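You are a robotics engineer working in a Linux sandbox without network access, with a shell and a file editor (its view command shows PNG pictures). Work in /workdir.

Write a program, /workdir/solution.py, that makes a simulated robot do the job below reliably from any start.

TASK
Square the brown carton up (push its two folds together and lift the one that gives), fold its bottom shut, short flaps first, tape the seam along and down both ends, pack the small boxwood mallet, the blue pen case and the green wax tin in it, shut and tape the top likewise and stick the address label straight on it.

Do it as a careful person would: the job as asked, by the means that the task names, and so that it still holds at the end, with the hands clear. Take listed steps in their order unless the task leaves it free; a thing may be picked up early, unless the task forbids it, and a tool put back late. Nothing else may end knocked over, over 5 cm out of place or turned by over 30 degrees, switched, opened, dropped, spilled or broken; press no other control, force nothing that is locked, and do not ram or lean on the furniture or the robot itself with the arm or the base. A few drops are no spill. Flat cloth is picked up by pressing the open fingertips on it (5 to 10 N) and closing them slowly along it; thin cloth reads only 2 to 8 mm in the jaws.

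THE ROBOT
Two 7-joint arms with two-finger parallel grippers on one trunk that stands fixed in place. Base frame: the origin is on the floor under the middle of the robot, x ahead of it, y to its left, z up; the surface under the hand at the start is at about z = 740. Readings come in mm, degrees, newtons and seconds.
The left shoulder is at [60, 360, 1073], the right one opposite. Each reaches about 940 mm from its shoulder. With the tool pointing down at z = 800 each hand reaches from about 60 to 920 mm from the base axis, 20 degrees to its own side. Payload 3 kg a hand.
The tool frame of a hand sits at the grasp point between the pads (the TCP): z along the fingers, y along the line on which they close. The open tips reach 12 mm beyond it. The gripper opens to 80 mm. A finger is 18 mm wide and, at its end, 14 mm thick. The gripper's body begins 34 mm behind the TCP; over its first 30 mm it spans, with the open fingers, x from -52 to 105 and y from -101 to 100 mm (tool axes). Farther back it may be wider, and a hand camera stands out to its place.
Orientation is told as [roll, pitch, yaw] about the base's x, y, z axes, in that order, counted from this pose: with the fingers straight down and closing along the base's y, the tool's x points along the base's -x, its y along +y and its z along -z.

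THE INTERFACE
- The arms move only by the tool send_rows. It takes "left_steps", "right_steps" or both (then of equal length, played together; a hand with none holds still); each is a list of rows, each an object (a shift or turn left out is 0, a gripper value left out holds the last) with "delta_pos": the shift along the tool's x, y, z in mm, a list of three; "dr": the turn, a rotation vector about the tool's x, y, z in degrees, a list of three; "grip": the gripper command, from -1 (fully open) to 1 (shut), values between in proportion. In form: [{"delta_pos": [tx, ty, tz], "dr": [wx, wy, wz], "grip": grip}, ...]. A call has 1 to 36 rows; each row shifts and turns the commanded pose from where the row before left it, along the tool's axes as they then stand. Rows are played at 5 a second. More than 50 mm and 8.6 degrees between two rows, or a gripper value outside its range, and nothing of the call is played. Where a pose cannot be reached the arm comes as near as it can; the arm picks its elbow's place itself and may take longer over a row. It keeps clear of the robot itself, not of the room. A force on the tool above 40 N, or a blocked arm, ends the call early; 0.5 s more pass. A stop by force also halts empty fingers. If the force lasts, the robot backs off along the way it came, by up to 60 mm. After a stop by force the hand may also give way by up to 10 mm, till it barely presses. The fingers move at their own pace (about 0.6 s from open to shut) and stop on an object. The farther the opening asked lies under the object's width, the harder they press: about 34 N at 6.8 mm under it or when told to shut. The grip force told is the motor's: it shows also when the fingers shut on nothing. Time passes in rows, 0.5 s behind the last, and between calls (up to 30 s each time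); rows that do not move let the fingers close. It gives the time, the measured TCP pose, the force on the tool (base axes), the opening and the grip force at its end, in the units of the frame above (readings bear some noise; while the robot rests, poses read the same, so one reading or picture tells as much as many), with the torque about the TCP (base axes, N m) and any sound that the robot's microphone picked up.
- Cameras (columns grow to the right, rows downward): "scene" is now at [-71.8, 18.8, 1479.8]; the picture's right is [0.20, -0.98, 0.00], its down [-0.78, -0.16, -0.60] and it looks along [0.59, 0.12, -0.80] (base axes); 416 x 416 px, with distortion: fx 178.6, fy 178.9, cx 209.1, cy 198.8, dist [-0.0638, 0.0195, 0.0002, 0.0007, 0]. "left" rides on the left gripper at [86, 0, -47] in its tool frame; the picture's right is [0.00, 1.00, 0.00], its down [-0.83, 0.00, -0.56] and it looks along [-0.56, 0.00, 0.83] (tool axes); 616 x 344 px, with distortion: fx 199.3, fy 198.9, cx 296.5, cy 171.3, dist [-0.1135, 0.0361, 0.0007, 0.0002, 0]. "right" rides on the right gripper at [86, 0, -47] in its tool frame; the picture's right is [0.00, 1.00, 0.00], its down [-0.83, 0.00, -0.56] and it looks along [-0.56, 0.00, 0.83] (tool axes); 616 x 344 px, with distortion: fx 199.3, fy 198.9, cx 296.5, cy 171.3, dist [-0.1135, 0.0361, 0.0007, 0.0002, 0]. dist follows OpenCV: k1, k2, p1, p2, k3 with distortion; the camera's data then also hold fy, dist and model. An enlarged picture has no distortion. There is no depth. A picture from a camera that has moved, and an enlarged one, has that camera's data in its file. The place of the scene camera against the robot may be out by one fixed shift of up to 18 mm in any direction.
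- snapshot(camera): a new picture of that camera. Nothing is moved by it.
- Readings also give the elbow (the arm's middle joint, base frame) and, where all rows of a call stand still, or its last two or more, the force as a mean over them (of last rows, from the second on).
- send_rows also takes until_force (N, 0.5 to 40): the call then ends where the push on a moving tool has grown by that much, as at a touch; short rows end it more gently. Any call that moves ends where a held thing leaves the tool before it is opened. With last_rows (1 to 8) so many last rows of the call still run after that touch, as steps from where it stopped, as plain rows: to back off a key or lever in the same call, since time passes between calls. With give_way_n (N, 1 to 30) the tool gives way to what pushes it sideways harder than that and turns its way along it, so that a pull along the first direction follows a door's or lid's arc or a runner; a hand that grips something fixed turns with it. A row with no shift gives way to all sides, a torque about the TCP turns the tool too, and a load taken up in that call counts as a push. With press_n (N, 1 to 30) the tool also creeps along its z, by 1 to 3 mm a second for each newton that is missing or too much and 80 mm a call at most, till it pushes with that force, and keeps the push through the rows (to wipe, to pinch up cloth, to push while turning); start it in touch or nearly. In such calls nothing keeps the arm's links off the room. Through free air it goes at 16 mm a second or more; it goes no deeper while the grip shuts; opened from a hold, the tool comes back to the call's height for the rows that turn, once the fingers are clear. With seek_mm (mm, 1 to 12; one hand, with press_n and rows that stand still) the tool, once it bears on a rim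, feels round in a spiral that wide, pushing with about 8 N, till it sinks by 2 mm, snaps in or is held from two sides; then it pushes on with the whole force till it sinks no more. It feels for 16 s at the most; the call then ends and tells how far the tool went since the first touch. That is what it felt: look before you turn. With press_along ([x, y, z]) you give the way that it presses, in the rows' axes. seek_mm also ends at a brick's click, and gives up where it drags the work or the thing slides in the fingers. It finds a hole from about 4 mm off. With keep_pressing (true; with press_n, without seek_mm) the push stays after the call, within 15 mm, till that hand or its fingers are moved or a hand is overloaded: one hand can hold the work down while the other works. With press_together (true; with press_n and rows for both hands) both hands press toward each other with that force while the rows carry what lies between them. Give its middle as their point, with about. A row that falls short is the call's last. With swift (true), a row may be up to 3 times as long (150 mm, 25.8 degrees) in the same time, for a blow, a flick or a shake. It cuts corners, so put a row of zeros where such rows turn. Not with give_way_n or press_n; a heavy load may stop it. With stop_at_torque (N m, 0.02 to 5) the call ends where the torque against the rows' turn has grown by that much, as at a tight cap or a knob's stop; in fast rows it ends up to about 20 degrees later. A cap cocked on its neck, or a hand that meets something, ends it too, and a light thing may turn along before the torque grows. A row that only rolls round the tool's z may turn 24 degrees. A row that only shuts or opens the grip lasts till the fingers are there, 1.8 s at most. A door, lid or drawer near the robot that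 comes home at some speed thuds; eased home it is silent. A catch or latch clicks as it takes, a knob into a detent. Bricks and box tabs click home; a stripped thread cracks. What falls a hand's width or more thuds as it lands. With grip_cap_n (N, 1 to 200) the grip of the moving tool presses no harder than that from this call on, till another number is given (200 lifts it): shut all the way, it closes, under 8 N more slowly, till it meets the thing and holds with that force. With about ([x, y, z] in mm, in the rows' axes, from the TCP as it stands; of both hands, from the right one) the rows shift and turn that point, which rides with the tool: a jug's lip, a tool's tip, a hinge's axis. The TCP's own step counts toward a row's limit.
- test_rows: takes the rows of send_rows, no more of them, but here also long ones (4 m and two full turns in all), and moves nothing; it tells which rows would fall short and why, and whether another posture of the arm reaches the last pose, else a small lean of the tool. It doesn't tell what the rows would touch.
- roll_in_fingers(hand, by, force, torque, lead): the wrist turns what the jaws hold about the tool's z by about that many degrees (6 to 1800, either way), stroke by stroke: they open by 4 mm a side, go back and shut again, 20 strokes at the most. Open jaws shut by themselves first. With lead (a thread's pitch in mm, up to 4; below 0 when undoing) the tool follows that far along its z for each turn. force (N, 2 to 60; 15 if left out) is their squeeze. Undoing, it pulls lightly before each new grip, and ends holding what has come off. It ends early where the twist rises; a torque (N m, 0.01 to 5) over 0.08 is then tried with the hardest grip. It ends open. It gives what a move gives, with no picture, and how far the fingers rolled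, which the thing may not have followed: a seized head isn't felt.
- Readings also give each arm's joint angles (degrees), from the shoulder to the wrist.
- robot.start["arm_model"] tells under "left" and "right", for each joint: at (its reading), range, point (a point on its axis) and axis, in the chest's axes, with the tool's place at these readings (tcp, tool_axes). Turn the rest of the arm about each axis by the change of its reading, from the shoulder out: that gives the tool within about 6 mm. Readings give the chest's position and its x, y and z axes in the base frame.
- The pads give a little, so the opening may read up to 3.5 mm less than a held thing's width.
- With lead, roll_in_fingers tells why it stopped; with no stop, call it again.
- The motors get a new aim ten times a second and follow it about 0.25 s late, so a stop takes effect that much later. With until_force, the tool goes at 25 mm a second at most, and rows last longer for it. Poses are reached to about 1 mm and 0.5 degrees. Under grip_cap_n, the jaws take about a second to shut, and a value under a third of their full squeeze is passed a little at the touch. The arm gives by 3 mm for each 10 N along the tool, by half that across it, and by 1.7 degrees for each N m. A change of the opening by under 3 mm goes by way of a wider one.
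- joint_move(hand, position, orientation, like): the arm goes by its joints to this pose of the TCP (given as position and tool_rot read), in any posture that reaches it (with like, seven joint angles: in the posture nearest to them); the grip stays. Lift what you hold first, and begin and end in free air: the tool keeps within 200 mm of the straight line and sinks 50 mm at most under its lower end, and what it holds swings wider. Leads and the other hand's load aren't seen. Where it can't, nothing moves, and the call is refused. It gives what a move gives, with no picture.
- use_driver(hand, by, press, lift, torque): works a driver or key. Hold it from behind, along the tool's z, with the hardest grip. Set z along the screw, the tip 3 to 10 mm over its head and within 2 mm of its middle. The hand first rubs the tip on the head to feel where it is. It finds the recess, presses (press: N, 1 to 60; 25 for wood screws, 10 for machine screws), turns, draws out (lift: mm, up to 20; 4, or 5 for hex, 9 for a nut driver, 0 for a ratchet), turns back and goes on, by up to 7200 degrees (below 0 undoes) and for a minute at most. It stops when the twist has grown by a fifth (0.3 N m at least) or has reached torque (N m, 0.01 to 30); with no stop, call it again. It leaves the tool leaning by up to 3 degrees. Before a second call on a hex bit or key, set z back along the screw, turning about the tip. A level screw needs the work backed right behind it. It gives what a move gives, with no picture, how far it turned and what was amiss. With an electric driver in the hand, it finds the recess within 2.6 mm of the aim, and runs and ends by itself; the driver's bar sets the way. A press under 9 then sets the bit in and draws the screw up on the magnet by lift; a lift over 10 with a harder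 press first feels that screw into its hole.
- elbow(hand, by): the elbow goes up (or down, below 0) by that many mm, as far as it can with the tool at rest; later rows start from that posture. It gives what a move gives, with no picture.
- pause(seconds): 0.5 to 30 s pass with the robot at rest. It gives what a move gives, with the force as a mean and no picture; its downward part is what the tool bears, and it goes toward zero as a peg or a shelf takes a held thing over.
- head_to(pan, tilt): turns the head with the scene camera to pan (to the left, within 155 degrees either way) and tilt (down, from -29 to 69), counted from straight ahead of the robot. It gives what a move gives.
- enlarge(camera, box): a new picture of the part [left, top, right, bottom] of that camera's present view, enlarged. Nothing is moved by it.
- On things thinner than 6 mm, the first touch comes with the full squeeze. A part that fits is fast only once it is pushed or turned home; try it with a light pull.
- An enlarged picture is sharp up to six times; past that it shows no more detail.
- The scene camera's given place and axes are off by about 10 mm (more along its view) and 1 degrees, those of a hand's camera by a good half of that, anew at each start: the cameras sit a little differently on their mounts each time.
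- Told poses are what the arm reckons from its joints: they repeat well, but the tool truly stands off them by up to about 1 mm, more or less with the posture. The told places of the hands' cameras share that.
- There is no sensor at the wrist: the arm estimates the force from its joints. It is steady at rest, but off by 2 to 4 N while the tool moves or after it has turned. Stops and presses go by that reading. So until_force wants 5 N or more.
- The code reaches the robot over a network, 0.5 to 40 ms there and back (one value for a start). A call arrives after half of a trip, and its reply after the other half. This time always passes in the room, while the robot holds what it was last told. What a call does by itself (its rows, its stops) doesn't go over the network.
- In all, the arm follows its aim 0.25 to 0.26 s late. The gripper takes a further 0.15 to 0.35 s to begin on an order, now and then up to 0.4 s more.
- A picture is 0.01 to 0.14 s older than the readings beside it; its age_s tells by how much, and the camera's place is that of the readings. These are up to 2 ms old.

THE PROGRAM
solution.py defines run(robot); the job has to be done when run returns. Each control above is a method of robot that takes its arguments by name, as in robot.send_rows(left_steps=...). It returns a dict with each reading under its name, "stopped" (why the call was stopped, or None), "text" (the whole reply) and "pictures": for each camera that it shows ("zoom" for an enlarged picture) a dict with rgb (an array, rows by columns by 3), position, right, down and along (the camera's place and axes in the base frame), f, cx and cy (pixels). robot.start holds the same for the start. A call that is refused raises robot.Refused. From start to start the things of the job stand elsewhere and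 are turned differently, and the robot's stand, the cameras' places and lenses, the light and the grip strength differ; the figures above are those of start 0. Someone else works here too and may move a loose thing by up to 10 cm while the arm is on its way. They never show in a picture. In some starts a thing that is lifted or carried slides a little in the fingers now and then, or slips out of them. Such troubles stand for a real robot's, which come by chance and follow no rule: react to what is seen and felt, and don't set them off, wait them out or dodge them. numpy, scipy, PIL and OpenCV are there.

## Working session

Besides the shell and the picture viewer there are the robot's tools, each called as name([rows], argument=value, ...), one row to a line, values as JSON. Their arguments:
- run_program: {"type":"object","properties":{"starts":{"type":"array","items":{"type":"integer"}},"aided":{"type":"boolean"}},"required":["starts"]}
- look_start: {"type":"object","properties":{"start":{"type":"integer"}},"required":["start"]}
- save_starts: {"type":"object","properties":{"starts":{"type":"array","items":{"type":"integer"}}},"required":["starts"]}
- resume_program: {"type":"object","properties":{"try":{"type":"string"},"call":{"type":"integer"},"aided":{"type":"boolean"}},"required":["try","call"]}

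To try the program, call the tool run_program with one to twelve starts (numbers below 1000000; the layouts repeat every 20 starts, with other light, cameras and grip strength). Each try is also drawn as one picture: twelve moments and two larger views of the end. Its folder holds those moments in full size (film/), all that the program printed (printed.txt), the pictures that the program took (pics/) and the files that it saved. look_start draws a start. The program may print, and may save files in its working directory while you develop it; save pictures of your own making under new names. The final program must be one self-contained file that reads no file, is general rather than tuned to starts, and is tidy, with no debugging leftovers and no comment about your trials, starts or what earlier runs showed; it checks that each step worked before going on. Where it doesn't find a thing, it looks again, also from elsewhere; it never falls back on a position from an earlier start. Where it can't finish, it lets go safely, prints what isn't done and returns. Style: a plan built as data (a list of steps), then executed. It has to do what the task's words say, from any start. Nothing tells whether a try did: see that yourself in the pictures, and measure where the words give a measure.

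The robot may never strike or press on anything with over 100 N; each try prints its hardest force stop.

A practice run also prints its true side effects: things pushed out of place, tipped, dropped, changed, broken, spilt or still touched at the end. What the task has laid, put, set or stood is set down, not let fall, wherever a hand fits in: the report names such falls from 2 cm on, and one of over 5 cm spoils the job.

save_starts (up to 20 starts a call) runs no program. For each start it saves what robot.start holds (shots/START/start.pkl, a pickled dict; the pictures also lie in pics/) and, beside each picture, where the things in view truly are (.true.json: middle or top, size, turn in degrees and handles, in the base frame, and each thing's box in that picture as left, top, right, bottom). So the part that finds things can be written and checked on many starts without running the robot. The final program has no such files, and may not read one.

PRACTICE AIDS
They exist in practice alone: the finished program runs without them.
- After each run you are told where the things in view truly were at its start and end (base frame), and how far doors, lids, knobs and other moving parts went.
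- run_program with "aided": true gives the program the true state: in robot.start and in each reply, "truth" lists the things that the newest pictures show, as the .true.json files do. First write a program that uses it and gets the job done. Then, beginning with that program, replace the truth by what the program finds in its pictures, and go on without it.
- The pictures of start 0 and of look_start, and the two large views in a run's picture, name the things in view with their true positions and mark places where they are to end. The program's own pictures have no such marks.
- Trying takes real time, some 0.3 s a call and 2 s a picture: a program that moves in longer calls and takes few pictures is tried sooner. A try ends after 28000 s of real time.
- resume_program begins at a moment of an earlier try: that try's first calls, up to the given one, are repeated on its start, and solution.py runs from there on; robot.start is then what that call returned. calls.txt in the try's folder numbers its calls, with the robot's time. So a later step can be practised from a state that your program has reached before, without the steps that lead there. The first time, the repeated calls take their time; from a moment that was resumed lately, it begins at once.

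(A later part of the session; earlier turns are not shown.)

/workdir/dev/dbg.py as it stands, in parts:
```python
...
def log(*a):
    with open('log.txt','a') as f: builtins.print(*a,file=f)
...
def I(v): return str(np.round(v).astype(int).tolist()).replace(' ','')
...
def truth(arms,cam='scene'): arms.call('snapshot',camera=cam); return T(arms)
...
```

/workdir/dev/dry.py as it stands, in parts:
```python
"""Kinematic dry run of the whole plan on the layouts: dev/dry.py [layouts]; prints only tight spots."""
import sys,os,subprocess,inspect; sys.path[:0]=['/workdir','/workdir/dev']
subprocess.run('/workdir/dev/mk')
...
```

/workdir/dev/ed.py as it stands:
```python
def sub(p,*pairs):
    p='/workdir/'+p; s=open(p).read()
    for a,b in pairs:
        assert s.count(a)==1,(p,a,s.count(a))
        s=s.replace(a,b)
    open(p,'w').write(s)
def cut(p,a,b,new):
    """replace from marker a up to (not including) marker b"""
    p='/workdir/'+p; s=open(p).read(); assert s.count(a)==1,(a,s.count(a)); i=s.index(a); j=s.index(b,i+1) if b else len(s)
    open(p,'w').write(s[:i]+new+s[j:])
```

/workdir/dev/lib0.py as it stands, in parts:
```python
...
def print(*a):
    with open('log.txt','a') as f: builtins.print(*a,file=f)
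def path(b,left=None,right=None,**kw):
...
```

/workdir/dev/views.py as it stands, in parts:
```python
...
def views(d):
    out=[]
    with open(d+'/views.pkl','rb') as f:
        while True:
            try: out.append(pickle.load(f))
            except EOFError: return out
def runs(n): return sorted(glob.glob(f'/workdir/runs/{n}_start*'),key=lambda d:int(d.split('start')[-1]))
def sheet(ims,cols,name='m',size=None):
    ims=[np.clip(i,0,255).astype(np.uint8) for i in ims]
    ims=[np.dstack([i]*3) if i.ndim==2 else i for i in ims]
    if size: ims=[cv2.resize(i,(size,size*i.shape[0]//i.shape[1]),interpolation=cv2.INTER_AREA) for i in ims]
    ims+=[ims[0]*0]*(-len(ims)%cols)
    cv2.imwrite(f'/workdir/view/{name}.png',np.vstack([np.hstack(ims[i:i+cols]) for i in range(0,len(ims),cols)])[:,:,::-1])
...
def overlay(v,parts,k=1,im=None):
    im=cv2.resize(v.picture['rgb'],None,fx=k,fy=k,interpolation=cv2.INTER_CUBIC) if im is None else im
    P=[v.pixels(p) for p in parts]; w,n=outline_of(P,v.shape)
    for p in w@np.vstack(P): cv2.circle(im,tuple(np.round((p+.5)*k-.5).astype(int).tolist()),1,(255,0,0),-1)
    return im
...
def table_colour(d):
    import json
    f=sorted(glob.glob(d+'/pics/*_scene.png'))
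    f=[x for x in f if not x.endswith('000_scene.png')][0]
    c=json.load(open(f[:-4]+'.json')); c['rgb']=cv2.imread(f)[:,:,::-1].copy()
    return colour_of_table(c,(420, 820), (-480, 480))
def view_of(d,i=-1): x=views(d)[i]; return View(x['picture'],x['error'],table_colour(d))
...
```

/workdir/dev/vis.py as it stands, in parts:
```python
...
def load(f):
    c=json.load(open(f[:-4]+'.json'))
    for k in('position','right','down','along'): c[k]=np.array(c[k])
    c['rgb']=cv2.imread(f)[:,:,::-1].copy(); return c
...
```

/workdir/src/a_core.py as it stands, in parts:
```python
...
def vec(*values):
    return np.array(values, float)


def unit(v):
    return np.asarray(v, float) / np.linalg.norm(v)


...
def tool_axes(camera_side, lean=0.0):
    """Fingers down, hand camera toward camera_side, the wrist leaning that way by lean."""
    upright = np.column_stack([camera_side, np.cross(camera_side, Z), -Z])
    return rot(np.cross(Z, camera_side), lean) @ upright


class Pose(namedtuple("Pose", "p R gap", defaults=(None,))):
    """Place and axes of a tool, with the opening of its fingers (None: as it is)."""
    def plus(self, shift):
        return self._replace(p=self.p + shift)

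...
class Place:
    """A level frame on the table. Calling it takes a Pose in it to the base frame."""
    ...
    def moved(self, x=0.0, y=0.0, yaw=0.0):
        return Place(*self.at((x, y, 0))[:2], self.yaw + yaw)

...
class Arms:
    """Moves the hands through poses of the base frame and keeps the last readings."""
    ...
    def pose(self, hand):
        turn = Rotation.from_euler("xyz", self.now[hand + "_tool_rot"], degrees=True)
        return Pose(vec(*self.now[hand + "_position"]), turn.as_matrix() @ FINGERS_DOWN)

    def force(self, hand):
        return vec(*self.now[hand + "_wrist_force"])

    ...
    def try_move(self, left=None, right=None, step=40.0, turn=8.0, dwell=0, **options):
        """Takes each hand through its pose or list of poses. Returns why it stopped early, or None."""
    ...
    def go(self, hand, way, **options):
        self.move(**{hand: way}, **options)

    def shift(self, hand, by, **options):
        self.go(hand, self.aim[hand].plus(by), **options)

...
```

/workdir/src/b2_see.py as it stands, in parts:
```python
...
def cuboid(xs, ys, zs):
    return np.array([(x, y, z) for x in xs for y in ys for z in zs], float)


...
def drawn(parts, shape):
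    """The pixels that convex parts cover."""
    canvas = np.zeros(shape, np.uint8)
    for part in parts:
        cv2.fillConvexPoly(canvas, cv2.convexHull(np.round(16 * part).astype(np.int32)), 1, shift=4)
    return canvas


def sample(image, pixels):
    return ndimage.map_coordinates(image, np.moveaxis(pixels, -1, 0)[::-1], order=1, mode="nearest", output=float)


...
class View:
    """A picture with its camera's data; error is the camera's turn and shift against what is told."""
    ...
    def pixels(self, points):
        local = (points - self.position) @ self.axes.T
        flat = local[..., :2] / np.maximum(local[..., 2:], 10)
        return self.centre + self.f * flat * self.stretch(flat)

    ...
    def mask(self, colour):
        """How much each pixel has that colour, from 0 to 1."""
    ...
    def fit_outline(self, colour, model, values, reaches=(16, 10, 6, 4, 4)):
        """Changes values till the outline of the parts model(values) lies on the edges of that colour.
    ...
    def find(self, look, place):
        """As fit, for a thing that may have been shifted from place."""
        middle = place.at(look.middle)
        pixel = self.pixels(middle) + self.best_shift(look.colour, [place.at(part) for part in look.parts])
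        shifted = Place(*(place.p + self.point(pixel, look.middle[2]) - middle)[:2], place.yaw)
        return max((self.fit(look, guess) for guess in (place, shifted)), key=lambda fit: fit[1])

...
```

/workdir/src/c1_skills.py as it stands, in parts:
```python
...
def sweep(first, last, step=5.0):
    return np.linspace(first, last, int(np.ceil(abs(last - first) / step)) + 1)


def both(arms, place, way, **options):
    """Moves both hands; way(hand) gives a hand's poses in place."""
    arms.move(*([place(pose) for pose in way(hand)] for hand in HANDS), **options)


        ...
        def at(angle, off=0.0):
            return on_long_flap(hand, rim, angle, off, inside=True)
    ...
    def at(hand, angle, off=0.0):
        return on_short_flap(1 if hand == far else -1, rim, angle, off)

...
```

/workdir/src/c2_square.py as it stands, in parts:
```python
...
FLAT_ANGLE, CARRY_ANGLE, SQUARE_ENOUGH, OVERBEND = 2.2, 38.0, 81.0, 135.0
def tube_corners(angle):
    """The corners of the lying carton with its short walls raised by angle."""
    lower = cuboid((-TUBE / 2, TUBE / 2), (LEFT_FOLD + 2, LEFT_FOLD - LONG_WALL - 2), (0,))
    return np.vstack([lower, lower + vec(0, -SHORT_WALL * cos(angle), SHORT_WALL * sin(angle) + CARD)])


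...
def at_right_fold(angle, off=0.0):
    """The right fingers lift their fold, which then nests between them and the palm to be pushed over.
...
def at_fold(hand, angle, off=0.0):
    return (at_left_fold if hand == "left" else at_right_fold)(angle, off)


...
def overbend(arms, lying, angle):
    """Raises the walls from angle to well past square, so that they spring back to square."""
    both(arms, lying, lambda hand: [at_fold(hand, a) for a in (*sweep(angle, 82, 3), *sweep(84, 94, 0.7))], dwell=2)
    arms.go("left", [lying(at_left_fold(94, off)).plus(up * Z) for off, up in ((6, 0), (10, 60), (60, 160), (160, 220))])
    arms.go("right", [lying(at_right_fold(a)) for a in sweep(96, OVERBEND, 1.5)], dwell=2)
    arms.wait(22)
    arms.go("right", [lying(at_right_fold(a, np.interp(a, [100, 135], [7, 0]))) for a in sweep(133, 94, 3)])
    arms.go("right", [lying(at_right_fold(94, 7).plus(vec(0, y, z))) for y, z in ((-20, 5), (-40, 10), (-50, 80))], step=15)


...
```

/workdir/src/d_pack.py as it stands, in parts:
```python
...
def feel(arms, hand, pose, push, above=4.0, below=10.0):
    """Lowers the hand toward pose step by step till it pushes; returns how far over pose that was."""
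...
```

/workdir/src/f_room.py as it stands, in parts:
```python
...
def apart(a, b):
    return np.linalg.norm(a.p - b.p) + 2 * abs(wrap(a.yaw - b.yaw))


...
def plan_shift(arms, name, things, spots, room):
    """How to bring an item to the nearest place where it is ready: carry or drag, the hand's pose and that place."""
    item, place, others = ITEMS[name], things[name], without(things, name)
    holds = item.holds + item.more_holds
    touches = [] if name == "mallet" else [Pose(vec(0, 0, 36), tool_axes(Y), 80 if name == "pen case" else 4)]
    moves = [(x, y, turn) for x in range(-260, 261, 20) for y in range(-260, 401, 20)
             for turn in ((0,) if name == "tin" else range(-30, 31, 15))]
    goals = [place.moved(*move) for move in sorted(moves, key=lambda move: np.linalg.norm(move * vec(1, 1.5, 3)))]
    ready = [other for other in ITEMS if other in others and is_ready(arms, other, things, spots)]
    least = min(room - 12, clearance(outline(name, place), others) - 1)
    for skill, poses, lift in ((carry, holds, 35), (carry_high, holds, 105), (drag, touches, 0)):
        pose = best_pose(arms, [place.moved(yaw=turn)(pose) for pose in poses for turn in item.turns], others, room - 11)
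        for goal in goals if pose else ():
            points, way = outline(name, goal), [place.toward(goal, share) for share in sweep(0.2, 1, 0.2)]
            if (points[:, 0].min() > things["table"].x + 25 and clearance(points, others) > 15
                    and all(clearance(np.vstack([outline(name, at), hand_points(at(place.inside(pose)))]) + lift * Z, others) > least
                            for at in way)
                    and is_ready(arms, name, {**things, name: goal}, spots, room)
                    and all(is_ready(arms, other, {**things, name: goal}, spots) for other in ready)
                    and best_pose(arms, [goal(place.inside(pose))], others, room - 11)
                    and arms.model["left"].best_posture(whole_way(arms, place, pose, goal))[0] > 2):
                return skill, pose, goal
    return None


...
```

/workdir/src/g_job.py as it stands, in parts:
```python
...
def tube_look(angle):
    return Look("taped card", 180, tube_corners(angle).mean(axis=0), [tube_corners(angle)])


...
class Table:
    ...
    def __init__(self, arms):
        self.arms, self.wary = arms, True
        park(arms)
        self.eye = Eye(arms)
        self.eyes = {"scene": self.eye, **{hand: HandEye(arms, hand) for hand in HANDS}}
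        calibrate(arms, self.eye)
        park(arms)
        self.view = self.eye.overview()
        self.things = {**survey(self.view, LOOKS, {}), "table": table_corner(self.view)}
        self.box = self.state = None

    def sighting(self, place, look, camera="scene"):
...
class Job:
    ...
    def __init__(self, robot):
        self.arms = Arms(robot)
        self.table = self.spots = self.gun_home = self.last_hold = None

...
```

resume_program(try="078_start3", call=55, aided=true)

```text
start 3: the program ran to its end; ended at 165 s after 74 calls; force stops 6, the hardest at 40 N; side effects: order pen is still touched; picture: runs/080_start3/film.png
truly, at the start (base frame, mm): brown carton middle [399.0, 3.0, 742.0], turned -65.0 degrees; small boxwood mallet middle [374.0, 316.0, 765.0], turned 25.0 degrees; brown carton inside top [359.0, -16.0, 828.0], turned -65.0 degrees; blue pen case middle [525.0, 264.0, 752.0], turned 113.0 degrees; green wax tin middle [652.0, 94.0, 752.0], turned -110.0 degrees; address label middle [645.0, 288.0, 815.0], turned -107.0 degrees; label feeder middle [670.0, 280.0, 777.0], turned -107.0 degrees; brown carton left wall middle [385.0, 35.0, 749.0], turned to 2.0 degrees (shut 90.0, open 0.0); brown carton back wall middle [470.0, -151.0, 752.0], turned to 178.0 degrees (shut 90.0, open 0.0); brown carton left bottom flap middle [303.0, -2.0, 749.0], turned to 0.0 degrees (shut 90.0, open 0.0); brown carton front bottom flap middle [314.0, -36.0, 742.0], turned to 0.0 degrees (shut 90.0, open 0.0); brown carton back bottom flap middle [384.0, -190.0, 752.0], turned to 0.0 degrees (shut 90.0, open 0.0); brown carton left top flap middle [466.0, 72.0, 749.0], turned to 0.0 degrees (shut 90.0, open 0.0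); brown carton front top flap middle [484.0, 42.0, 742.0], turned to 0.0 degrees (shut 90.0, open 0.0); brown carton back top flap middle [555.0, -112.0, 752.0], turned to 0.0 degrees (shut 90.0, open 0.0)
truly, at the end (base frame, mm): brown carton middle [399.0, 3.0, 742.0], turned -65.0 degrees; small boxwood mallet middle [374.0, 316.0, 765.0], turned 25.0 degrees; brown carton inside top [359.0, -16.0, 828.0], turned -65.0 degrees; blue pen case middle [518.0, 329.0, 752.0], turned 113.0 degrees; green wax tin middle [553.0, 394.0, 752.0], turned -110.0 degrees; address label middle [645.0, 288.0, 815.0], turned -107.0 degrees; label feeder middle [670.0, 280.0, 777.0], turned -107.0 degrees; brown carton left top flap middle [466.0, 72.0, 749.0], turned to 0.0 degrees (shut 90.0, open 0.0); brown carton front top flap middle [484.0, 42.0, 742.0], turned to 0.0 degrees (shut 90.0, open 0.0); brown carton left wall middle [385.0, 35.0, 749.0], turned to 2.0 degrees (shut 90.0, open 0.0); brown carton left bottom flap middle [303.0, -2.0, 749.0], turned to 0.0 degrees (shut 90.0, open 0.0); blue tape gun middle [554.0, -400.0, 769.0], turned 20.0 degrees; brown carton back bottom flap middle [384.0, -190.0, 752.0], turned to 0.0 degrees (shut 90.0, open 0.0); brown carton front bottom flap middle [314.0, -36.0, 742.0], turned to 0.0 degrees (shut 90.0, open 0.0); brown carton back wall middle [470.0, -151.0, 752.0], turned to 178.0 degrees (shut 90.0, open 0.0); brown carton back top flap middle [555.0, -112.0, 752.0], turned to 0.0 degrees (shut 90.0, open 0.0)
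truly, parts that move: brown carton left wall turns from 90 (shut) to 0 (open) degrees: 2 at the start, 2 to 2 on the way, 2 at the end; brown carton back wall turns from 90 (shut) to 0 (open) degrees: 178 at the start, 178 to 178 on the way, 178 at the end; brown carton left bottom flap turns from 90 (shut) to 0 (open) degrees: 0 at the start, 0 to 0 on the way, 0 at the end; brown carton front bottom flap turns from 90 (shut) to 0 (open) degrees: 0 at the start, 0 to 0 on the way, 0 at the end; brown carton back bottom flap turns from 90 (shut) to 0 (open) degrees: 0 at the start, 0 to 0 on the way, 0 at the end; brown carton left top flap turns from 90 (shut) to 0 (open) degrees: 0 at the start, 0 to 0 on the way, 0 at the end; brown carton front top flap turns from 90 (shut) to 0 (open) degrees: 0 at the start, 0 to 0 on the way, 0 at the end; brown carton back top flap turns from 90 (shut) to 0 (open) degrees: 0 at the start, 0 to 0 on the way, 0 at the end
```

```bash
cd /workdir && grep "^R\|FAIL" runs/080_start3/log.txt | cut -c1-200
```

```text
R 8 9 {} -3.5 stopped in row 4 (left hand): the force on the tool passed i [520,282,776] [0,2,0] [522.0, 281.0, 752.0] 113.0 0
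R 8 9 {} -3.5 stopped in row 4 (left hand): the force on the tool passed i [525,267,776] [0,2,1] [525.0, 271.0, 752.0] 113.0 0
R 3 9 {'until_force': 10} -3.5  [512,325,776] [1,-4,10] [512.0, 328.0, 752.0] 113.0 0
R 3 9 {'until_force': 10} -3.5 stopped in row 4 (left hand): the force on the tool changed  [515,321,776] [0,0,0] [514.0, 325.0, 752.0] 113.0 0
R 8 5 {} -2.0 stopped in row 2 (left hand): the force on the tool passed i [514,324,776] [0,1,0] [515.0, 327.0, 752.0] 113.0 0
R 8 5 {} -2.0  [528,266,776] [-1,1,6] [525.0, 284.0, 752.0] 113.0 0
R 3 5 {'until_force': 10} -2.0 stopped in row 9 (left hand): the force on the tool changed  [523,287,776] [1,0,3] [522.0, 304.0, 752.0] 113.0 0
R 3 5 {'until_force': 10} -0.5 stopped in row 3 (left hand): the force on the tool passed i [523,284,777] [0,0,0] [522.0, 303.0, 752.0] 113.0 0
R 6 5 {'press_n': 7} -2.0 stopped in row 9 (left hand): the force on the tool passed i [513,324,776] [-1,0,1] [517.0, 331.0, 752.0] 113.0 0
R 6 5 {'press_n': 7} -2.0 stopped in row 3 (left hand): the force on the tool passed i [515,318,776] [0,1,2] [518.0, 329.0, 752.0] 113.0 0
```

```bash
cd /workdir && cat > /tmp/e.py <<'E'
def _run(robot):
    arms=Arms(robot); p0=arms.aim['left']; side=unit(p0.R[:,0]*(1,1,0))
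    d=unit((-13,52,0))*70; sign=1
    for lean,gap in ((12,80),)*4+((-12,80),)*4+((0,50),)*2+((5,80),)*2:
        arms.shift('left',10*Z)
        t=truth(arms,'left')['blue pen case']
        R=tool_axes(side,lean); top=Pose(vec(*t['centre'][:2],764)-R@vec(9*np.sign(lean),0,12),R,gap)
        h=feel(arms,'left',top,9,above=2)
        r=arms.try_move(arms.aim['left'].plus(sign*d),step=8); sign=-sign
        t=truth(arms,'left')['blue pen case']
        log('R',lean,gap,h,(r or '')[:60],I(arms.pose('left').p),I(arms.force('left')),t['centre'],t['yaw'],t.get('tilt'))
E
dev/mk /tmp/e.py
```

```text
(no output)
```

resume_program(try="078_start3", call=55, aided=true)

```text
start 3: the program ran to its end; ended at 204 s after 115 calls; force stops 2, the hardest at 40 N; side effects: order pen is still touched; picture: runs/081_start3/film.png
truly, at the start (base frame, mm): brown carton middle [399.0, 3.0, 742.0], turned -65.0 degrees; small boxwood mallet middle [374.0, 316.0, 765.0], turned 25.0 degrees; brown carton inside top [359.0, -16.0, 828.0], turned -65.0 degrees; blue pen case middle [525.0, 264.0, 752.0], turned 113.0 degrees; green wax tin middle [652.0, 94.0, 752.0], turned -110.0 degrees; address label middle [645.0, 288.0, 815.0], turned -107.0 degrees; label feeder middle [670.0, 280.0, 777.0], turned -107.0 degrees; brown carton left wall middle [385.0, 35.0, 749.0], turned to 2.0 degrees (shut 90.0, open 0.0); brown carton back wall middle [470.0, -151.0, 752.0], turned to 178.0 degrees (shut 90.0, open 0.0); brown carton left bottom flap middle [303.0, -2.0, 749.0], turned to 0.0 degrees (shut 90.0, open 0.0); brown carton front bottom flap middle [314.0, -36.0, 742.0], turned to 0.0 degrees (shut 90.0, open 0.0); brown carton back bottom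 flap middle [384.0, -190.0, 752.0], turned to 0.0 degrees (shut 90.0, open 0.0); brown carton left top flap middle [466.0, 72.0, 749.0], turned to 0.0 degrees (shut 90.0, open 0.0); brown carton front top flap middle [484.0, 42.0, 742.0], turned to 0.0 degrees (shut 90.0, open 0.0); brown carton back top flap middle [555.0, -112.0, 752.0], turned to 0.0 degrees (shut 90.0, open 0.0)
truly, at the end (base frame, mm): brown carton middle [399.0, 3.0, 742.0], turned -65.0 degrees; small boxwood mallet middle [374.0, 316.0, 765.0], turned 25.0 degrees; brown carton inside top [359.0, -16.0, 828.0], turned -65.0 degrees; blue pen case middle [531.0, 269.0, 752.0], turned 113.0 degrees; green wax tin middle [553.0, 394.0, 752.0], turned -110.0 degrees; address label middle [645.0, 287.0, 815.0], turned -107.0 degrees; label feeder middle [670.0, 280.0, 777.0], turned -107.0 degrees; brown carton left top flap middle [466.0, 72.0, 749.0], turned to 0.0 degrees (shut 90.0, open 0.0); brown carton front top flap middle [484.0, 42.0, 742.0], turned to 0.0 degrees (shut 90.0, open 0.0); brown carton left wall middle [385.0, 35.0, 749.0], turned to 2.0 degrees (shut 90.0, open 0.0); brown carton left bottom flap middle [303.0, -2.0, 749.0], turned to 0.0 degrees (shut 90.0, open 0.0); brown carton front bottom flap middle [314.0, -36.0, 742.0], turned to 0.0 degrees (shut 90.0, open 0.0); brown carton back top flap middle [555.0, -112.0, 752.0], turned to 0.0 degrees (shut 90.0, open 0.0); blue tape gun middle [554.0, -400.0, 769.0], turned 20.0 degrees; brown carton back bottom flap middle [384.0, -190.0, 752.0], turned to 0.0 degrees (shut 90.0, open 0.0); brown carton back wall middle [470.0, -151.0, 752.0], turned to 178.0 degrees (shut 90.0, open 0.0)
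truly, parts that move: brown carton left wall turns from 90 (shut) to 0 (open) degrees: 2 at the start, 2 to 2 on the way, 2 at the end; brown carton back wall turns from 90 (shut) to 0 (open) degrees: 178 at the start, 178 to 178 on the way, 178 at the end; brown carton left bottom flap turns from 90 (shut) to 0 (open) degrees: 0 at the start, 0 to 0 on the way, 0 at the end; brown carton front bottom flap turns from 90 (shut) to 0 (open) degrees: 0 at the start, 0 to 0 on the way, 0 at the end; brown carton back bottom flap turns from 90 (shut) to 0 (open) degrees: 0 at the start, 0 to 0 on the way, 0 at the end; brown carton left top flap turns from 90 (shut) to 0 (open) degrees: 0 at the start, 0 to 0 on the way, 0 at the end; brown carton front top flap turns from 90 (shut) to 0 (open) degrees: 0 at the start, 0 to 0 on the way, 0 at the end; brown carton back top flap turns from 90 (shut) to 0 (open) degrees: 0 at the start, 0 to 0 on the way, 0 at the end
```

```bash
cd /workdir && grep "^R\|FAIL" runs/081_start3/log.txt | cut -c1-200;  for s in 9 10; do echo == $s; sed 's/ g60//g' runs/078_start$s/log.txt | grep "tube\|confirm taped\|FAIL\|overbend.*lw" | tail -14 | cut -c1-110 ; done
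```

```text
R 12 80 -5.5 stopped in row 9 (left hand): the force on the tool passed i [506,318,777] [-1,1,0] [526.0, 264.0, 752.0] 113.0 0
R 12 80 -5.5  [541,198,780] [-5,13,18] [526.0, 264.0, 752.0] 113.0 0
R 12 80 -7.0 stopped in row 9 (left hand): the force on the tool passed i [508,318,778] [-1,1,0] [526.0, 265.0, 752.0] 113.0 0
R 12 80 -7.0  [542,200,780] [-4,15,21] [526.0, 265.0, 752.0] 113.0 0
R -12 80 -5.5  [516,334,778] [-1,2,12] [509.0, 332.0, 752.0] 113.0 0
R -12 80 -4.0  [533,268,778] [0,6,8] [527.0, 266.0, 752.0] 113.0 0
R -12 80 -4.0  [516,335,778] [0,0,9] [510.0, 333.0, 752.0] 113.0 0
R -12 80 -4.0  [533,269,777] [-2,5,11] [528.0, 267.0, 752.0] 113.0 0
R 0 50 -4.0  [512,334,776] [1,-1,8] [512.0, 332.0, 752.0] 113.0 0
R 0 50 -4.0  [531,267,776] [-3,6,10] [530.0, 269.0, 752.0] 113.0 0
R 5 80 -4.0  [506,332,777] [-2,0,9] [514.0, 334.0, 752.0] 113.0 0
R 5 80 -4.0  [524,266,777] [-4,4,12] [531.0, 269.0, 752.0] 113.0 0
== 9
  confirm taped card [17.4,0.6,-0.2] 0.53
FAIL stand the carton on its top Failed('it is no longer where it was seen') ['stand_carton_up:1761', 'stand_u
  tube (537,-115,-0) 93 0.73
  confirm taped card [17.6,0.6,-0.1] 0.53
FAIL stand the carton on its top Failed('it is no longer where it was seen') ['stand_carton_up:1761', 'stand_u
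  tube (537,-115,0) 93 0.73
  confirm taped card [17.6,0.6,-0.2] 0.53
FAIL stand the carton on its top Failed('it is no longer where it was seen') ['stand_carton_up:1761', 'stand_u
  tube (537,-115,0) 93 0.75
  confirm taped card [17.5,0.5,-0.2] 0.53
FAIL stand the carton on its top Failed('it is no longer where it was seen') ['stand_carton_up:1761', 'stand_u
  tube (537,-116,0) 93 0.75
  confirm taped card [17.5,0.6,-0.2] 0.53
FAIL stand the carton on its top Failed('it is no longer where it was seen') ['stand_carton_up:1761', 'stand_u
== 10
157 overbend t328 l[549,140,788] F[2,4,2] r[550,-167,882] F[-1,-5,4] C[556,-40,742]y-90t0 lw:92 
158 overbend t330 l[547,298,1008] F[2,0,2] lw:93 
159 overbend t336 r[550,-71,849] F[-2,-5,10] C[556,-34,742]y-90t0 lb:1 lw:135 
161 overbend t362 r[549,-173,886] F[-1,1,-3] lw:94 
  tube (537,-107,0) 90 0.56
  tube (537,-108,0) 91 0.57
  confirm taped card [23.8,-1.3,1.2] 0.44
FAIL stand the carton on its top Failed('it is no longer where it was seen') ['stand_carton_up:1761', 'stand_u
  tube (537,-108,0) 90 0.56
  confirm taped card [23.8,-1.3,1.2] 0.46
FAIL stand the carton on its top Failed('it is no longer where it was seen') ['stand_carton_up:1761', 'stand_u
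  tube (537,-108,0) 91 0.56
  confirm taped card [23.6,-1.1,1.1] 0.47
FAIL stand the carton on its top Failed('it is no longer where it was seen') ['stand_carton_up:1761', 'stand_u
```

```bash
cd /workdir && cat > /tmp/ed1.py <<'E'
import sys; sys.path.insert(0,'/workdir/dev')
from ed import *
sub('src/f_room.py',('''[Pose(vec(0, 0, 36), tool_axes(Y), 80 if name == "pen case" else 4)]''','''[Pose(vec(0, 7.5, 37), tool_axes(Y, -7), 70 if name == "pen case" else 4)]'''))
E
python3 /tmp/ed1.py; dev/mk; cat > /tmp/v.py <<'E'
import sys; sys.path.insert(0,'dev')
from views import *
ims=[]
for s,fit in ((9,(537,-115,0,93)),(10,(537,-108,0,91)),(4,(549,-100,0,93))):
    d=f'runs/078_start{s}'; V=views(d)
    i=[i for i,v in enumerate(V) if 'find_tube' in v['fn']][-1]
    v=view_of(d,i)
    ims+=[cv2.resize(overlay(v,[Place(*fit[:3]).at(tube_corners(fit[3]))]),(420,420)),cv2.resize(v.mask('taped card')*255,(420,420))]
sheet(ims[::2]+ims[1::2],3)
E
python3 /tmp/v.py; sed -n 1,175p src/b2_see.py
```

```text
# ---------------------------------------------------------------- seeing

def cuboid(xs, ys, zs):
    return np.array([(x, y, z) for x in xs for y in ys for z in zs], float)


def rings(axis, centre, *sections):
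    """Circles round an axis; a section is (way along the axis, radius)."""
    spokes = np.array([rot(axis, angle) @ Y for angle in range(0, 360, 12)])
    return np.vstack([vec(*centre) + way * axis + radius * spokes for way, radius in sections])


def on_leaflet(*points):
    return np.array([(up * sin(LEAFLET_LEAN), y, up * cos(LEAFLET_LEAN)) for y, up in points])


# Hues are log(red / green) and log(blue / green), less those of the table.
HUES = {"card": (0.18, -0.24), "tape": (0.35, -0.62), "yellow": (0.17, -0.82), "green": (-0.39, -0.29),
        "navy": (-0.29, 0.49), "blue": (-0.40, 0.43)}

# How a thing looks: its colour, the turn after which it looks alike, the point that shows
# in the middle of its patch of colour, and its convex parts.
Look = namedtuple("Look", "colour period middle parts")
LOOKS = {
    "gun": Look("blue", 360, (36, 11, 55), [rings(Z, (36, 10.5, 0), (55, 38)), cuboid((-151.5, -23), (-26, -8), (14, 44))]),
    "feeder": Look("label", 180, (5, 0, 75), [cuboid((-57.5, 57.5), (-38, 38), (75.3,))]),
    "leaflet": Look("taped card", 360, on_leaflet((102, 53))[0],
                    [on_leaflet((117, 91), (55, 67), (55, 40), (86, 16), (149, 40), (149, 67)),
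                     on_leaflet((-52, 15), (-52, 83), (-147, 83), (-147, 15)),
                     on_leaflet((178, 249), (126, 230), (126, 193), (178, 213))]),
    "pen case": Look("navy", 180, (0, 0, 12), [cuboid((-74.5, 74.5), (-19.5, 19.5), (0, 24))]),
    "tin": Look("green", 1, (0, 0, 12), [rings(Z, (0, 0, 0), (0, 26.5), (24, 27.5))]),
    "mallet": Look("yellow", 360, (-20, 0, 25),
                   [rings(X, (0, 0, 26.5), (-97, 22), (-90, 26.8), (-19, 24.8), (-8.5, 20)),
                    rings(X, (0, 0, 23.5), (-10, 11), (80, 13)), rings(X, (0, 0, 22), (78, 13), (89, 14.7), (95.5, 11))]),
    "flat carton": Look("card", 180, (0, 0, 7),
                        [np.vstack([cuboid((-137, 141), (-203.5,), (8,)), cuboid((-137, 133), (203,), (0, 7))])]),
}

# With its side plate up, the gun shows little more of its blue than the handle.
OVERTURNED_GUN = Look("blue", 360, (-87, 17, 34), [np.minimum(rings(Z, (36, -10.5, 0), (54, 38)), (100, -23, 54)),
                                                   cuboid((-151.5, -28), (8, 26), (14, 44))])

# The dark parts of an open hand, in its tool frame: both pads and the camera.
HAND_MARKS = [cuboid((-9.5, 9.5), (40, 49), (-4.6, 9.9)), cuboid((-9.5, 9.5), (-49, -40), (-4.6, 9.9)),
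              vec(92.3, 0, -65.5) + cuboid(*[(-12, 12)] * 3) @ rot(Y, 34)]


def drawn(parts, shape):
    """The pixels that convex parts cover."""
    canvas = np.zeros(shape, np.uint8)
    for part in parts:
        cv2.fillConvexPoly(canvas, cv2.convexHull(np.round(16 * part).astype(np.int32)), 1, shift=4)
    return canvas


def sample(image, pixels):
    return ndimage.map_coordinates(image, np.moveaxis(pixels, -1, 0)[::-1], order=1, mode="nearest", output=float)


def outline_of(parts, shape):
    """Points along the outline of convex parts, as weights of the parts' corners, and the normals there."""
    corners, weights, normals, first = np.vstack(parts), [], [], 0
    for part in parts:
        hull = first + cv2.convexHull(part.astype(np.float32), returnPoints=False).ravel()
        first += len(part)
        for a, b in zip(hull, np.roll(hull, -1)):
            side = corners[b] - corners[a]
            count = 1 + int(np.linalg.norm(side) / 4)
            weights.append(np.zeros((count, len(corners))))
            weights[-1][:, b] = (np.arange(count) + 0.5) / count
            weights[-1][:, a] = 1 - weights[-1][:, b]
            normals += [unit((side[1], -side[0]))] * count
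    weights, normals = np.vstack(weights), np.array(normals)
    outer = sample(drawn(parts, shape), weights @ corners + 2.5 * normals) < 0.5
    return weights[outer], normals[outer]


class View:
    """A picture with its camera's data; error is the camera's turn and shift against what is told."""

    def __init__(self, picture, error, table_colour=(1, 1, 1)):
        self.picture, self.shape = picture, picture["rgb"].shape[:2]
        self.with_error(error)
        self.f, self.centre = vec(picture["f"], picture.get("fy", picture["f"])), vec(picture["cx"], picture["cy"]) - 0.5
        self.rgb = cv2.GaussianBlur(picture["rgb"].astype(np.float32), (0, 0), 0.7) + 4
        logs = np.log(self.rgb / table_colour)
        self.light, self.hue = logs[..., 1], logs[..., ::2] - logs[..., 1:2]

    def with_error(self, error):
        self.position = vec(*self.picture["position"]) + error[3:]
        self.axes = Rotation.from_rotvec(error[:3], degrees=True).apply([self.picture[k] for k in ("right", "down", "along")])
        return self

    def stretch(self, flat):
        (k1, k2), r2 = self.picture.get("dist", (0, 0))[:2], np.minimum(np.sum(flat ** 2, axis=-1, keepdims=True), 3.5)
        return 1 + k1 * r2 + k2 * r2 ** 2

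    def pixels(self, points):
        local = (points - self.position) @ self.axes.T
        flat = local[..., :2] / np.maximum(local[..., 2:], 10)
        return self.centre + self.f * flat * self.stretch(flat)

    def point(self, pixel, height):
        flat = seen = (pixel - self.centre) / self.f
        for _ in range(4):
            flat = seen / self.stretch(flat)
        ray = np.r_[flat, 1] @ self.axes
        return self.position + ray * (TABLE + height - self.position[2]) / ray[2]

    def mask(self, colour):
        """How much each pixel has that colour, from 0 to 1."""
        if colour in HUES:
            off = np.linalg.norm(self.hue - HUES[colour], axis=-1) / np.linalg.norm(HUES[colour])
            return np.clip(1.5 - (4 if colour in ("tape", "yellow") else 2) * off, 0, 1)
        if colour == "taped card":
            along, across = np.moveaxis(self.hue @ rot(Z, heading(HUES["card"]) - 3)[:2, :2], -1, 0)
            return np.clip((along - 1.5 * np.abs(across)) / 0.14 - 0.5, 0, 1)
        grey = np.clip(3 - 8 * np.linalg.norm(self.hue, axis=-1), 0, 1)
        dark = np.clip(0.5 - (self.light + 0.6) / 0.4, 0, 1)
        if colour == "label":
            solid = np.uint8(ndimage.grey_opening(grey * dark, 2) > 0.5)
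            hulls = map(cv2.convexHull, cv2.findContours(solid, cv2.RETR_EXTERNAL, cv2.CHAIN_APPROX_SIMPLE)[0])
            return (1 - dark) * drawn([hull for hull in hulls if np.ptp(hull, axis=0).max() < 0.25 * self.f[0]], self.shape)
        return grey * (dark if colour == "dark" else 1 - dark)

    def edges(self, mask, points, normals, reach):
        """How far along its normal from each point the mask ends in a sharp edge; nan where it does not."""
        steps = np.arange(-reach, reach + 0.1, 0.25)

        def fall(image, way):
            inner, outer = (sample(image, points[:, None] + (steps[:, None] + w) * normals[:, None]) for w in (-way, way))
            return inner - outer

        ends = (fall(mask, 3) + fall(mask, 4.5)) / 2
        sharp = np.linalg.norm([fall(self.rgb[..., k], 0.8) for k in range(3)], axis=0)
        rating = sharp * np.clip(4 * ends - 1.2, 0, 1) * (1 - 0.3 * np.abs(steps) / max(reach, 8))
        return np.where(rating.max(axis=1) > 6, steps[rating.argmax(axis=1)], np.nan)

    def fit_outline(self, colour, model, values, reaches=(16, 10, 6, 4, 4)):
        """Changes values till the outline of the parts model(values) lies on the edges of that colour.

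        Returns them and the share of the outline that does.
        """
        values, mask = vec(*values), self.mask(colour)
        for reach in reaches:
            weights, normals = outline_of([self.pixels(part) for part in model(values)], self.shape)
            points, *moved = (weights @ self.pixels(np.vstack(model(values + change))) for change in (0, *np.eye(len(values))))
            ways = self.edges(mask, points, normals, reach)
            seen = np.isfinite(ways)
            if seen.sum() < 10:
                return values, 0.0
            slopes = np.sum((moved - points) * normals, axis=-1).T
            fit = optimize.least_squares(lambda change: np.r_[slopes[seen] @ change - ways[seen], 0.2 * change],
                                         np.zeros(len(values)), loss="cauchy", f_scale=reach / 3)
            values = values + fit.x
        return values, np.sum(np.abs(fit.fun[:seen.sum()]) < 3) / len(seen)

    def fit(self, look, guess):
        """The Place near guess where a thing of that look stands, and the share of its outline that is seen."""
        (x, y, yaw), share = self.fit_outline(look.colour, lambda v: [Place(*v).at(part) for part in look.parts],
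                                              (guess.x, guess.y, guess.yaw))
        return Place(x, y, wrap(yaw, look.period)), share

    def best_shift(self, colour, parts):
        """The shift in pixels that lays the parts best on a patch of that colour."""
        inside = drawn([self.pixels(part) for part in parts], self.shape)
        match = signal.correlate(self.mask(colour), 2.0 * inside - cv2.dilate(inside, np.ones((11, 11))), "same")
        return np.unravel_index(match.argmax(), match.shape)[::-1] - vec(*self.shape[::-1]) // 2

    def find(self, look, place):
        """As fit, for a thing that may have been shifted from place."""
        middle = place.at(look.middle)
```

View /workdir/view/m.png

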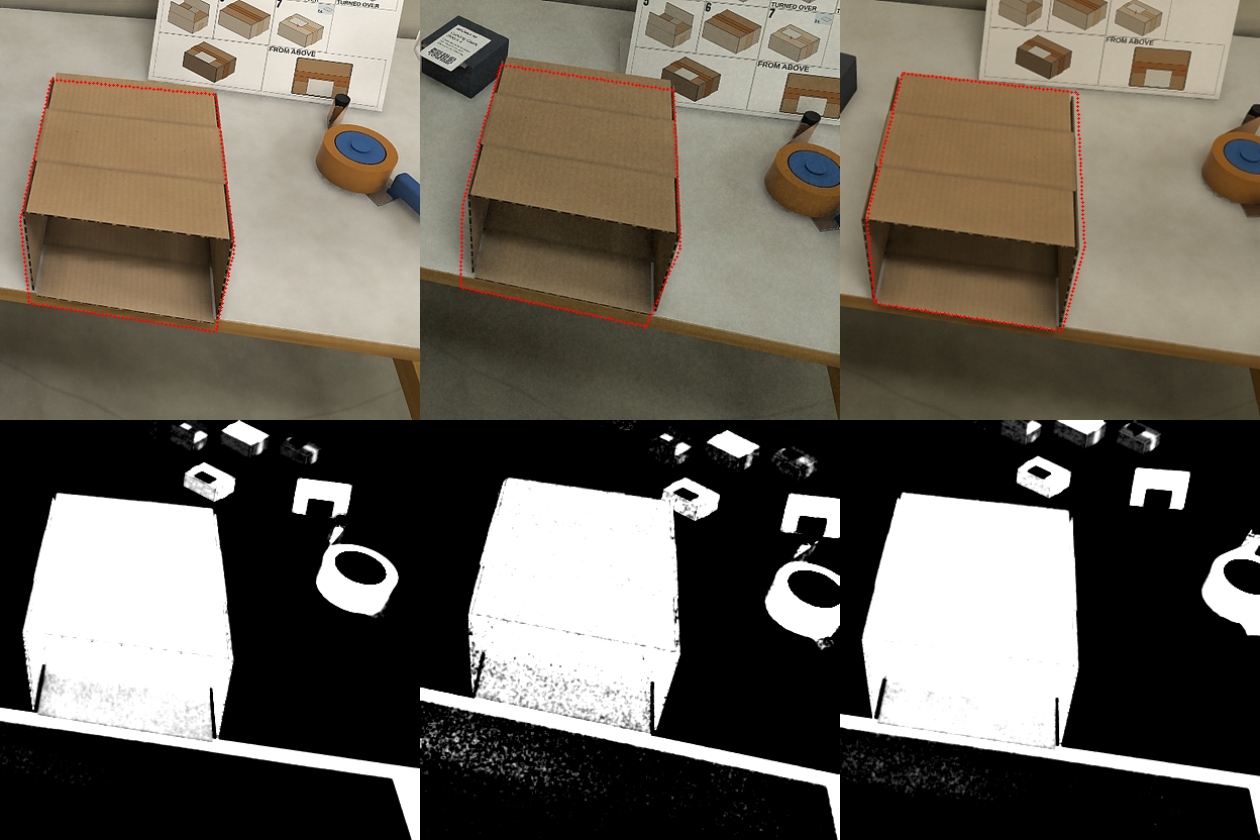

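```bash
cd /workdir && sed -n 175,268p src/b2_see.py; sed -n 301,324p src/b2_see.py
```

```text
        middle = place.at(look.middle)
        pixel = self.pixels(middle) + self.best_shift(look.colour, [place.at(part) for part in look.parts])
        shifted = Place(*(place.p + self.point(pixel, look.middle[2]) - middle)[:2], place.yaw)
        return max((self.fit(look, guess) for guess in (place, shifted)), key=lambda fit: fit[1])

    def candidates(self, look):
        """Places where a thing of that look may stand, the likeliest first."""
        mask = cv2.morphologyEx(np.uint8(self.mask(look.colour) > 0.5), cv2.MORPH_OPEN, np.ones((3, 3)))
        _, patches, sizes, middles = cv2.connectedComponentsWithStats(cv2.morphologyEx(mask, cv2.MORPH_CLOSE, np.ones((5, 5))))

        def match(place):
            inside = drawn([self.pixels(place.at(part)) for part in look.parts], self.shape)
            around = cv2.dilate(inside, np.ones((7, 7)))
            return np.sum(mask & inside) / (1 + np.sum(mask & around | inside))

        places = []
        for patch in 1 + np.argsort(-sizes[1:, cv2.CC_STAT_AREA])[:12]:
            x, y, _ = self.point(middles[patch], look.middle[2])
            if 150 < x < 1100 and abs(y) < 700:
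                places.append(max((Place(x, y, yaw).moved(-look.middle[0], -look.middle[1]) for yaw in range(-180, 180, 10)), key=match))
        return sorted((place for place in places if match(place) > 0.35), key=match, reverse=True)


def colour_of_table(picture, xs, ys):
    view = View(picture, np.zeros(6))
    pixels = view.pixels(lattice(xs, ys, (TABLE, TABLE)))
    colours = np.array([sample(view.rgb[..., k], pixels) for k in range(3)]).T
    return np.median(colours[colours[:, 2] > np.percentile(colours[:, 2], 35)], axis=0)


class HandEye:
    """A hand's camera. Made with the open hand high over the table: the pads show how it sits on its mount."""

    def __init__(self, arms, hand):
        self.arms, self.hand = arms, hand
        picture, pose = arms.picture(hand), arms.pose(hand)
        self.table_colour = colour_of_table(picture, (420, 650), (SIDE[hand] * 250, SIDE[hand] * 500))
        shift, share = View(picture, np.zeros(6), self.table_colour).fit_outline(
            "dark", lambda shift: [pose.p + (pad - shift) @ pose.R.T for pad in HAND_MARKS[:2]], np.zeros(3), (20, 16, 10, 6, 4))
        self.shift = shift * (share > 0.4)

    def look(self, points=None):
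        return View(self.arms.picture(self.hand), np.r_[0, 0, 0, self.arms.pose(self.hand).R @ self.shift], self.table_colour)


class Eye:
    """Takes enlarged views with the scene camera and finds things in them."""

    def __init__(self, arms):
        self.arms, self.error, self.wide = arms, np.zeros(6), arms.picture("scene")
        self.table_colour = colour_of_table(self.wide, (420, 820), (-480, 480))

    def look(self, points, margin=40):
        """A view of the points with about margin round them."""
        view = View(self.wide, self.error)
        pixels, size = view.pixels(np.vstack([points + margin * way for way in (X, -X, Y, -Y)])), vec(*view.shape[::-1])
        sides = np.round(size * np.clip(np.max(np.ptp(pixels, axis=0) / size), 1 / 7, 1))
        corner = np.round(np.clip((pixels.min(axis=0) + pixels.max(axis=0) - sides) / 2, 0, size - sides))
        reply = self.arms.call("enlarge", camera="scene", box=np.r_[corner, corner + sides].astype(int).tolist())
        return View(reply["pictures"]["zoom"], self.error, self.table_colour)

    def overview(self):
        return self.look(cuboid((200, 950), (-520, 570), (TABLE,)), 0)

    def follow(self, look, place):
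        """Looks closely where a thing is thought to be; returns its Place and the share of its outline seen."""
        for _ in range(3):
            last, (place, share) = place, self.look(place.at(np.vstack(look.parts))).find(look, place)
            if np.linalg.norm(place.p - last.p) < 25:
                break
        return place, share

    def spot_hand(self, hand):
        """A view of the open hand, its TCP and the pixel where that shows; None if the hand is not made out."""
        pose = self.arms.pose(hand)
        view = self.look(pose.p, 100)

        def marks(shift):
            return [pose.p + part @ pose.R.T + shift @ view.axes[:2] for part in HAND_MARKS]

        found = view.best_shift("dark", marks(np.zeros(2)))
        shift, share = view.fit_outline("dark", marks, found * (view.axes[2] @ (pose.p - view.position)) / view.f)
        return (view, pose.p, view.pixels(pose.p + shift @ view.axes[:2])) if share > 0.5 else None

    def adjust(self, spots):
        """Finds the camera's error from spots of the hands. Returns how many of them agree with it."""
        def misses(error):
            return np.array([(view.with_error(error).pixels(point) - pixel) * 800 / view.f for view, point, pixel in spots])

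        self.error = optimize.least_squares(lambda error: np.r_[misses(error).ravel(), error / (3, 3, 3, 40, 40, 40)],
                                            self.error, loss="soft_l1", f_scale=0.7).x
        return np.sum(np.linalg.norm(misses(self.error), axis=1) < 1.5)


        if fits:
            found[name] = max(fits, key=lambda fit: fit[1])[0]
    return found


def park(arms, hands=HANDS):
    """Takes the open hands out of the scene camera's way, with their last joints as they are."""
    def parked(hand):
        model, home = arms.model[hand], Pose(vec(420, SIDE[hand] * 350, TABLE + 380), tool_axes(-X), 80)
        return home._replace(R=model.forward(np.r_[model.posture(home)[:6], arms.joints(hand)[6]])[0].R)

    hover(arms, 295, **{hand: parked(hand) for hand in hands})


def calibrate(arms, eye):
    """Shows the scene camera both hands at several places and takes its error from that."""
    spots = []
    for places in (((450, 230, 280), (400, -150, 280)), ((420, 330, 130), (360, -330, 130)),
                   ((420, 130, 130), (400, -150, 130)), ((640, 200, 130), (520, -420, 130))):
        arms.move(*(Pose(vec(x, y, TABLE + z), tool_axes(unit((-x, -y, 0)), -15), 80) for x, y, z in places), dwell=2)
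        spots += filter(None, map(eye.spot_hand, HANDS))
        agreeing = eye.adjust(spots) if spots else 0
    if agreeing < 4:
        raise Failed("the scene camera does not make out the hands")
```

```bash
cd /workdir && cat > /tmp/ed1.py <<'E'
import sys; sys.path.insert(0,'/workdir/dev')
from ed import *
sub('src/b2_see.py',
('''    def __init__(self, picture, error, table_colour=(1, 1, 1)):
''','''    def __init__(self, picture, error, table_colour=(1, 1, 1), ignored=()):
'''),
('''logs[..., ::2] - logs[..., 1:2]
''','''logs[..., ::2] - logs[..., 1:2]
        self.ignored = drawn([self.pixels(part) for part in ignored], self.shape)
'''),
('''            seen = np.isfinite(ways)
''','''            counted = sample(self.ignored, points + np.nan_to_num(ways)[:, None] * normals) < 0.5
            seen = np.isfinite(ways) & counted
'''),
('< 3) / len(seen)','< 3) / np.mean([len(counted), counted.sum()])'),
('''(420, 820), (-480, 480))

    def look(self, points, margin''','''(420, 820), (-480, 480))
        self.ignored = []

    def look(self, points, margin'''),
('self.error, self.table_colour)\n\n    def overview','self.error, self.table_colour, self.ignored)\n\n    def overview'))
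sub('src/g_job.py',
('''        self.box = self.state = None
''','''        self.eye.ignored = [self.things["table"].at(cuboid((0,), (0, -1200), (-12, -50)))]   # its edge is as brown as card
        self.box = self.state = None
'''))
sub('src/c2_square.py',
('''    both(arms, lying, lambda hand: [at_fold(hand, a) for a in (*sweep(angle, 82, 3), *sweep(84, 94, 0.7))], dwell=2)
''','''    free, down = arms.force("right")[2], 0.0
    both(arms, lying, lambda hand: [at_fold(hand, a) for a in (*sweep(angle, 82, 3), *sweep(84, 94, 0.7))], dwell=2)
    while down < 8 and arms.force("right")[2] - free < 10:   # pins the carton to the table
        down += 1
        arms.go("right", lying(at_right_fold(94)).plus(-down * Z), dwell=2)
'''),
('''    arms.go("right", [lying(at_right_fold(a)) for a in sweep(96, OVERBEND, 1.5)], dwell=2)
''','''    arms.go("right", [lying(at_right_fold(a)).plus(-np.interp(a, [94, 98, 115], [down, down / 2, 0]) * Z)
                      for a in sweep(95, OVERBEND, 1.5)], dwell=2)
'''))
sub('dev/resume',("self.eyes={{'scene':self.eye}}","self.eyes={{'scene':self.eye}}; self.eye.ignored=[self.things['table'].at(cuboid((0,),(0,-1200),(-12,-50)))]"))
E
python3 /tmp/ed1.py; dev/mk; cat > /tmp/v.py <<'E'
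import sys; sys.path.insert(0,'dev')
from views import *
for d in runs('078'):
    V=views(d); S=pickle.load(open(d+'/state.pkl','rb')); tb=Place(*S['table']['things']['table'][1:]); tc=table_colour(d)
    last=None
    for x in V:
        if 'find_tube' in x['fn'] and 'brown carton' in x['truth']:
            c=x['truth']['brown carton']; p=Place(*c['centre'][:2],c['yaw']+90).moved(0,-85); a=x['truth'].get('left wall',{}).get('now') or 180-x['truth']['back wall']['now']
            if last and apart(p,last[0])<2 and abs(a-last[1])<3: continue
            last=p,a
            v=View(x['picture'],x['error'],tc,[tb.at(cuboid((0,),(0,-1200),(-12,-50)))])
            g=p.moved(-5,-12)
            fits={k:v.find(tube_look(k),g) for k in (15,40,65,90)}
            (X_,Y_,yaw,an),sh=max((v.fit_outline("taped card", lambda v: [Place(*v[:3]).at(tube_corners(v[3]))],(q.x,q.y,q.yaw,k)) for k,(q,_) in fits.items()),key=share_of)
            q,s2=v.find(tube_look(an),Place(X_,Y_,yaw))
            print(d[-7:],vec(X_-p.x,Y_-p.y,yaw-p.yaw,an-a,a,sh),vec(q.x-X_,q.y-Y_,s2))
E
python3 /tmp/v.py; cat > /tmp/x.py <<'E'
_tm=Arms.try_move
def tm(self,left=None,right=None,**k):
    if left is None and isinstance(right,list) and len(right)>25:
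        for i in range(0,len(right),3):
            r=_tm(self,None,right[i:i+3],**k)
            if r: return r
        return
    return _tm(self,left,right,**k)
Arms.try_move=tm
E
dev/resume 078_start6 'square' 'stand' /tmp/x.py
```

```text
_start3 [ 0.03  0.82  0.17 -0.52 94.2   0.88] [0.01 0.   0.88]
_start4 [ 6.93  1.8   0.37 -0.92 94.2   0.75] [ 0.12 -0.04  0.75]
_start6 [-0.52  2.93  0.75  1.22 34.1   0.98] [ 0.03 -0.23  0.96]
_start6 [-0.87  0.52 -0.13  1.84 47.4   0.97] [0.01 0.02 0.97]
_start6 [-0.84  0.17 -0.28 -0.18 94.4   0.88] [ 0.02 -0.02  0.89]
_start9 [ 6.72 -1.27  0.98 -0.08 94.1   0.76] [0.06 0.   0.76]
start10 [ 2.85  1.22  0.08  0.41 29.6   0.76] [0.05 0.   0.76]
start10 [ 2.51 -0.98 -0.02  0.27 29.4   0.84] [0.01 0.01 0.83]
start10 [ 0.96  0.63 -0.29  0.76 35.1   0.87] [0.02 0.   0.87]
start10 [ 3.52 -1.52  0.13  0.28 94.1   0.69] [ 0.01 -0.01  0.67]
start11 [-1.65  1.48 -0.18 -0.26 94.    0.91] [0.01 0.   0.9 ]
start15 [ 0.38  0.74  0.72  0.64 25.5   0.93] [-0.01 -0.04  0.93]
start15 [-0.31 -0.17  0.08 -0.08 94.2   0.96] [-0.06 -0.01  0.96]
start17 [-1.68  2.39 -0.12 -0.8  94.1   0.93] [-0.06 -0.16  0.91]
start19 [-1.03  1.62  0.22 -0.74 94.2   0.87] [-0.01 -0.01  0.88]
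call 61
```

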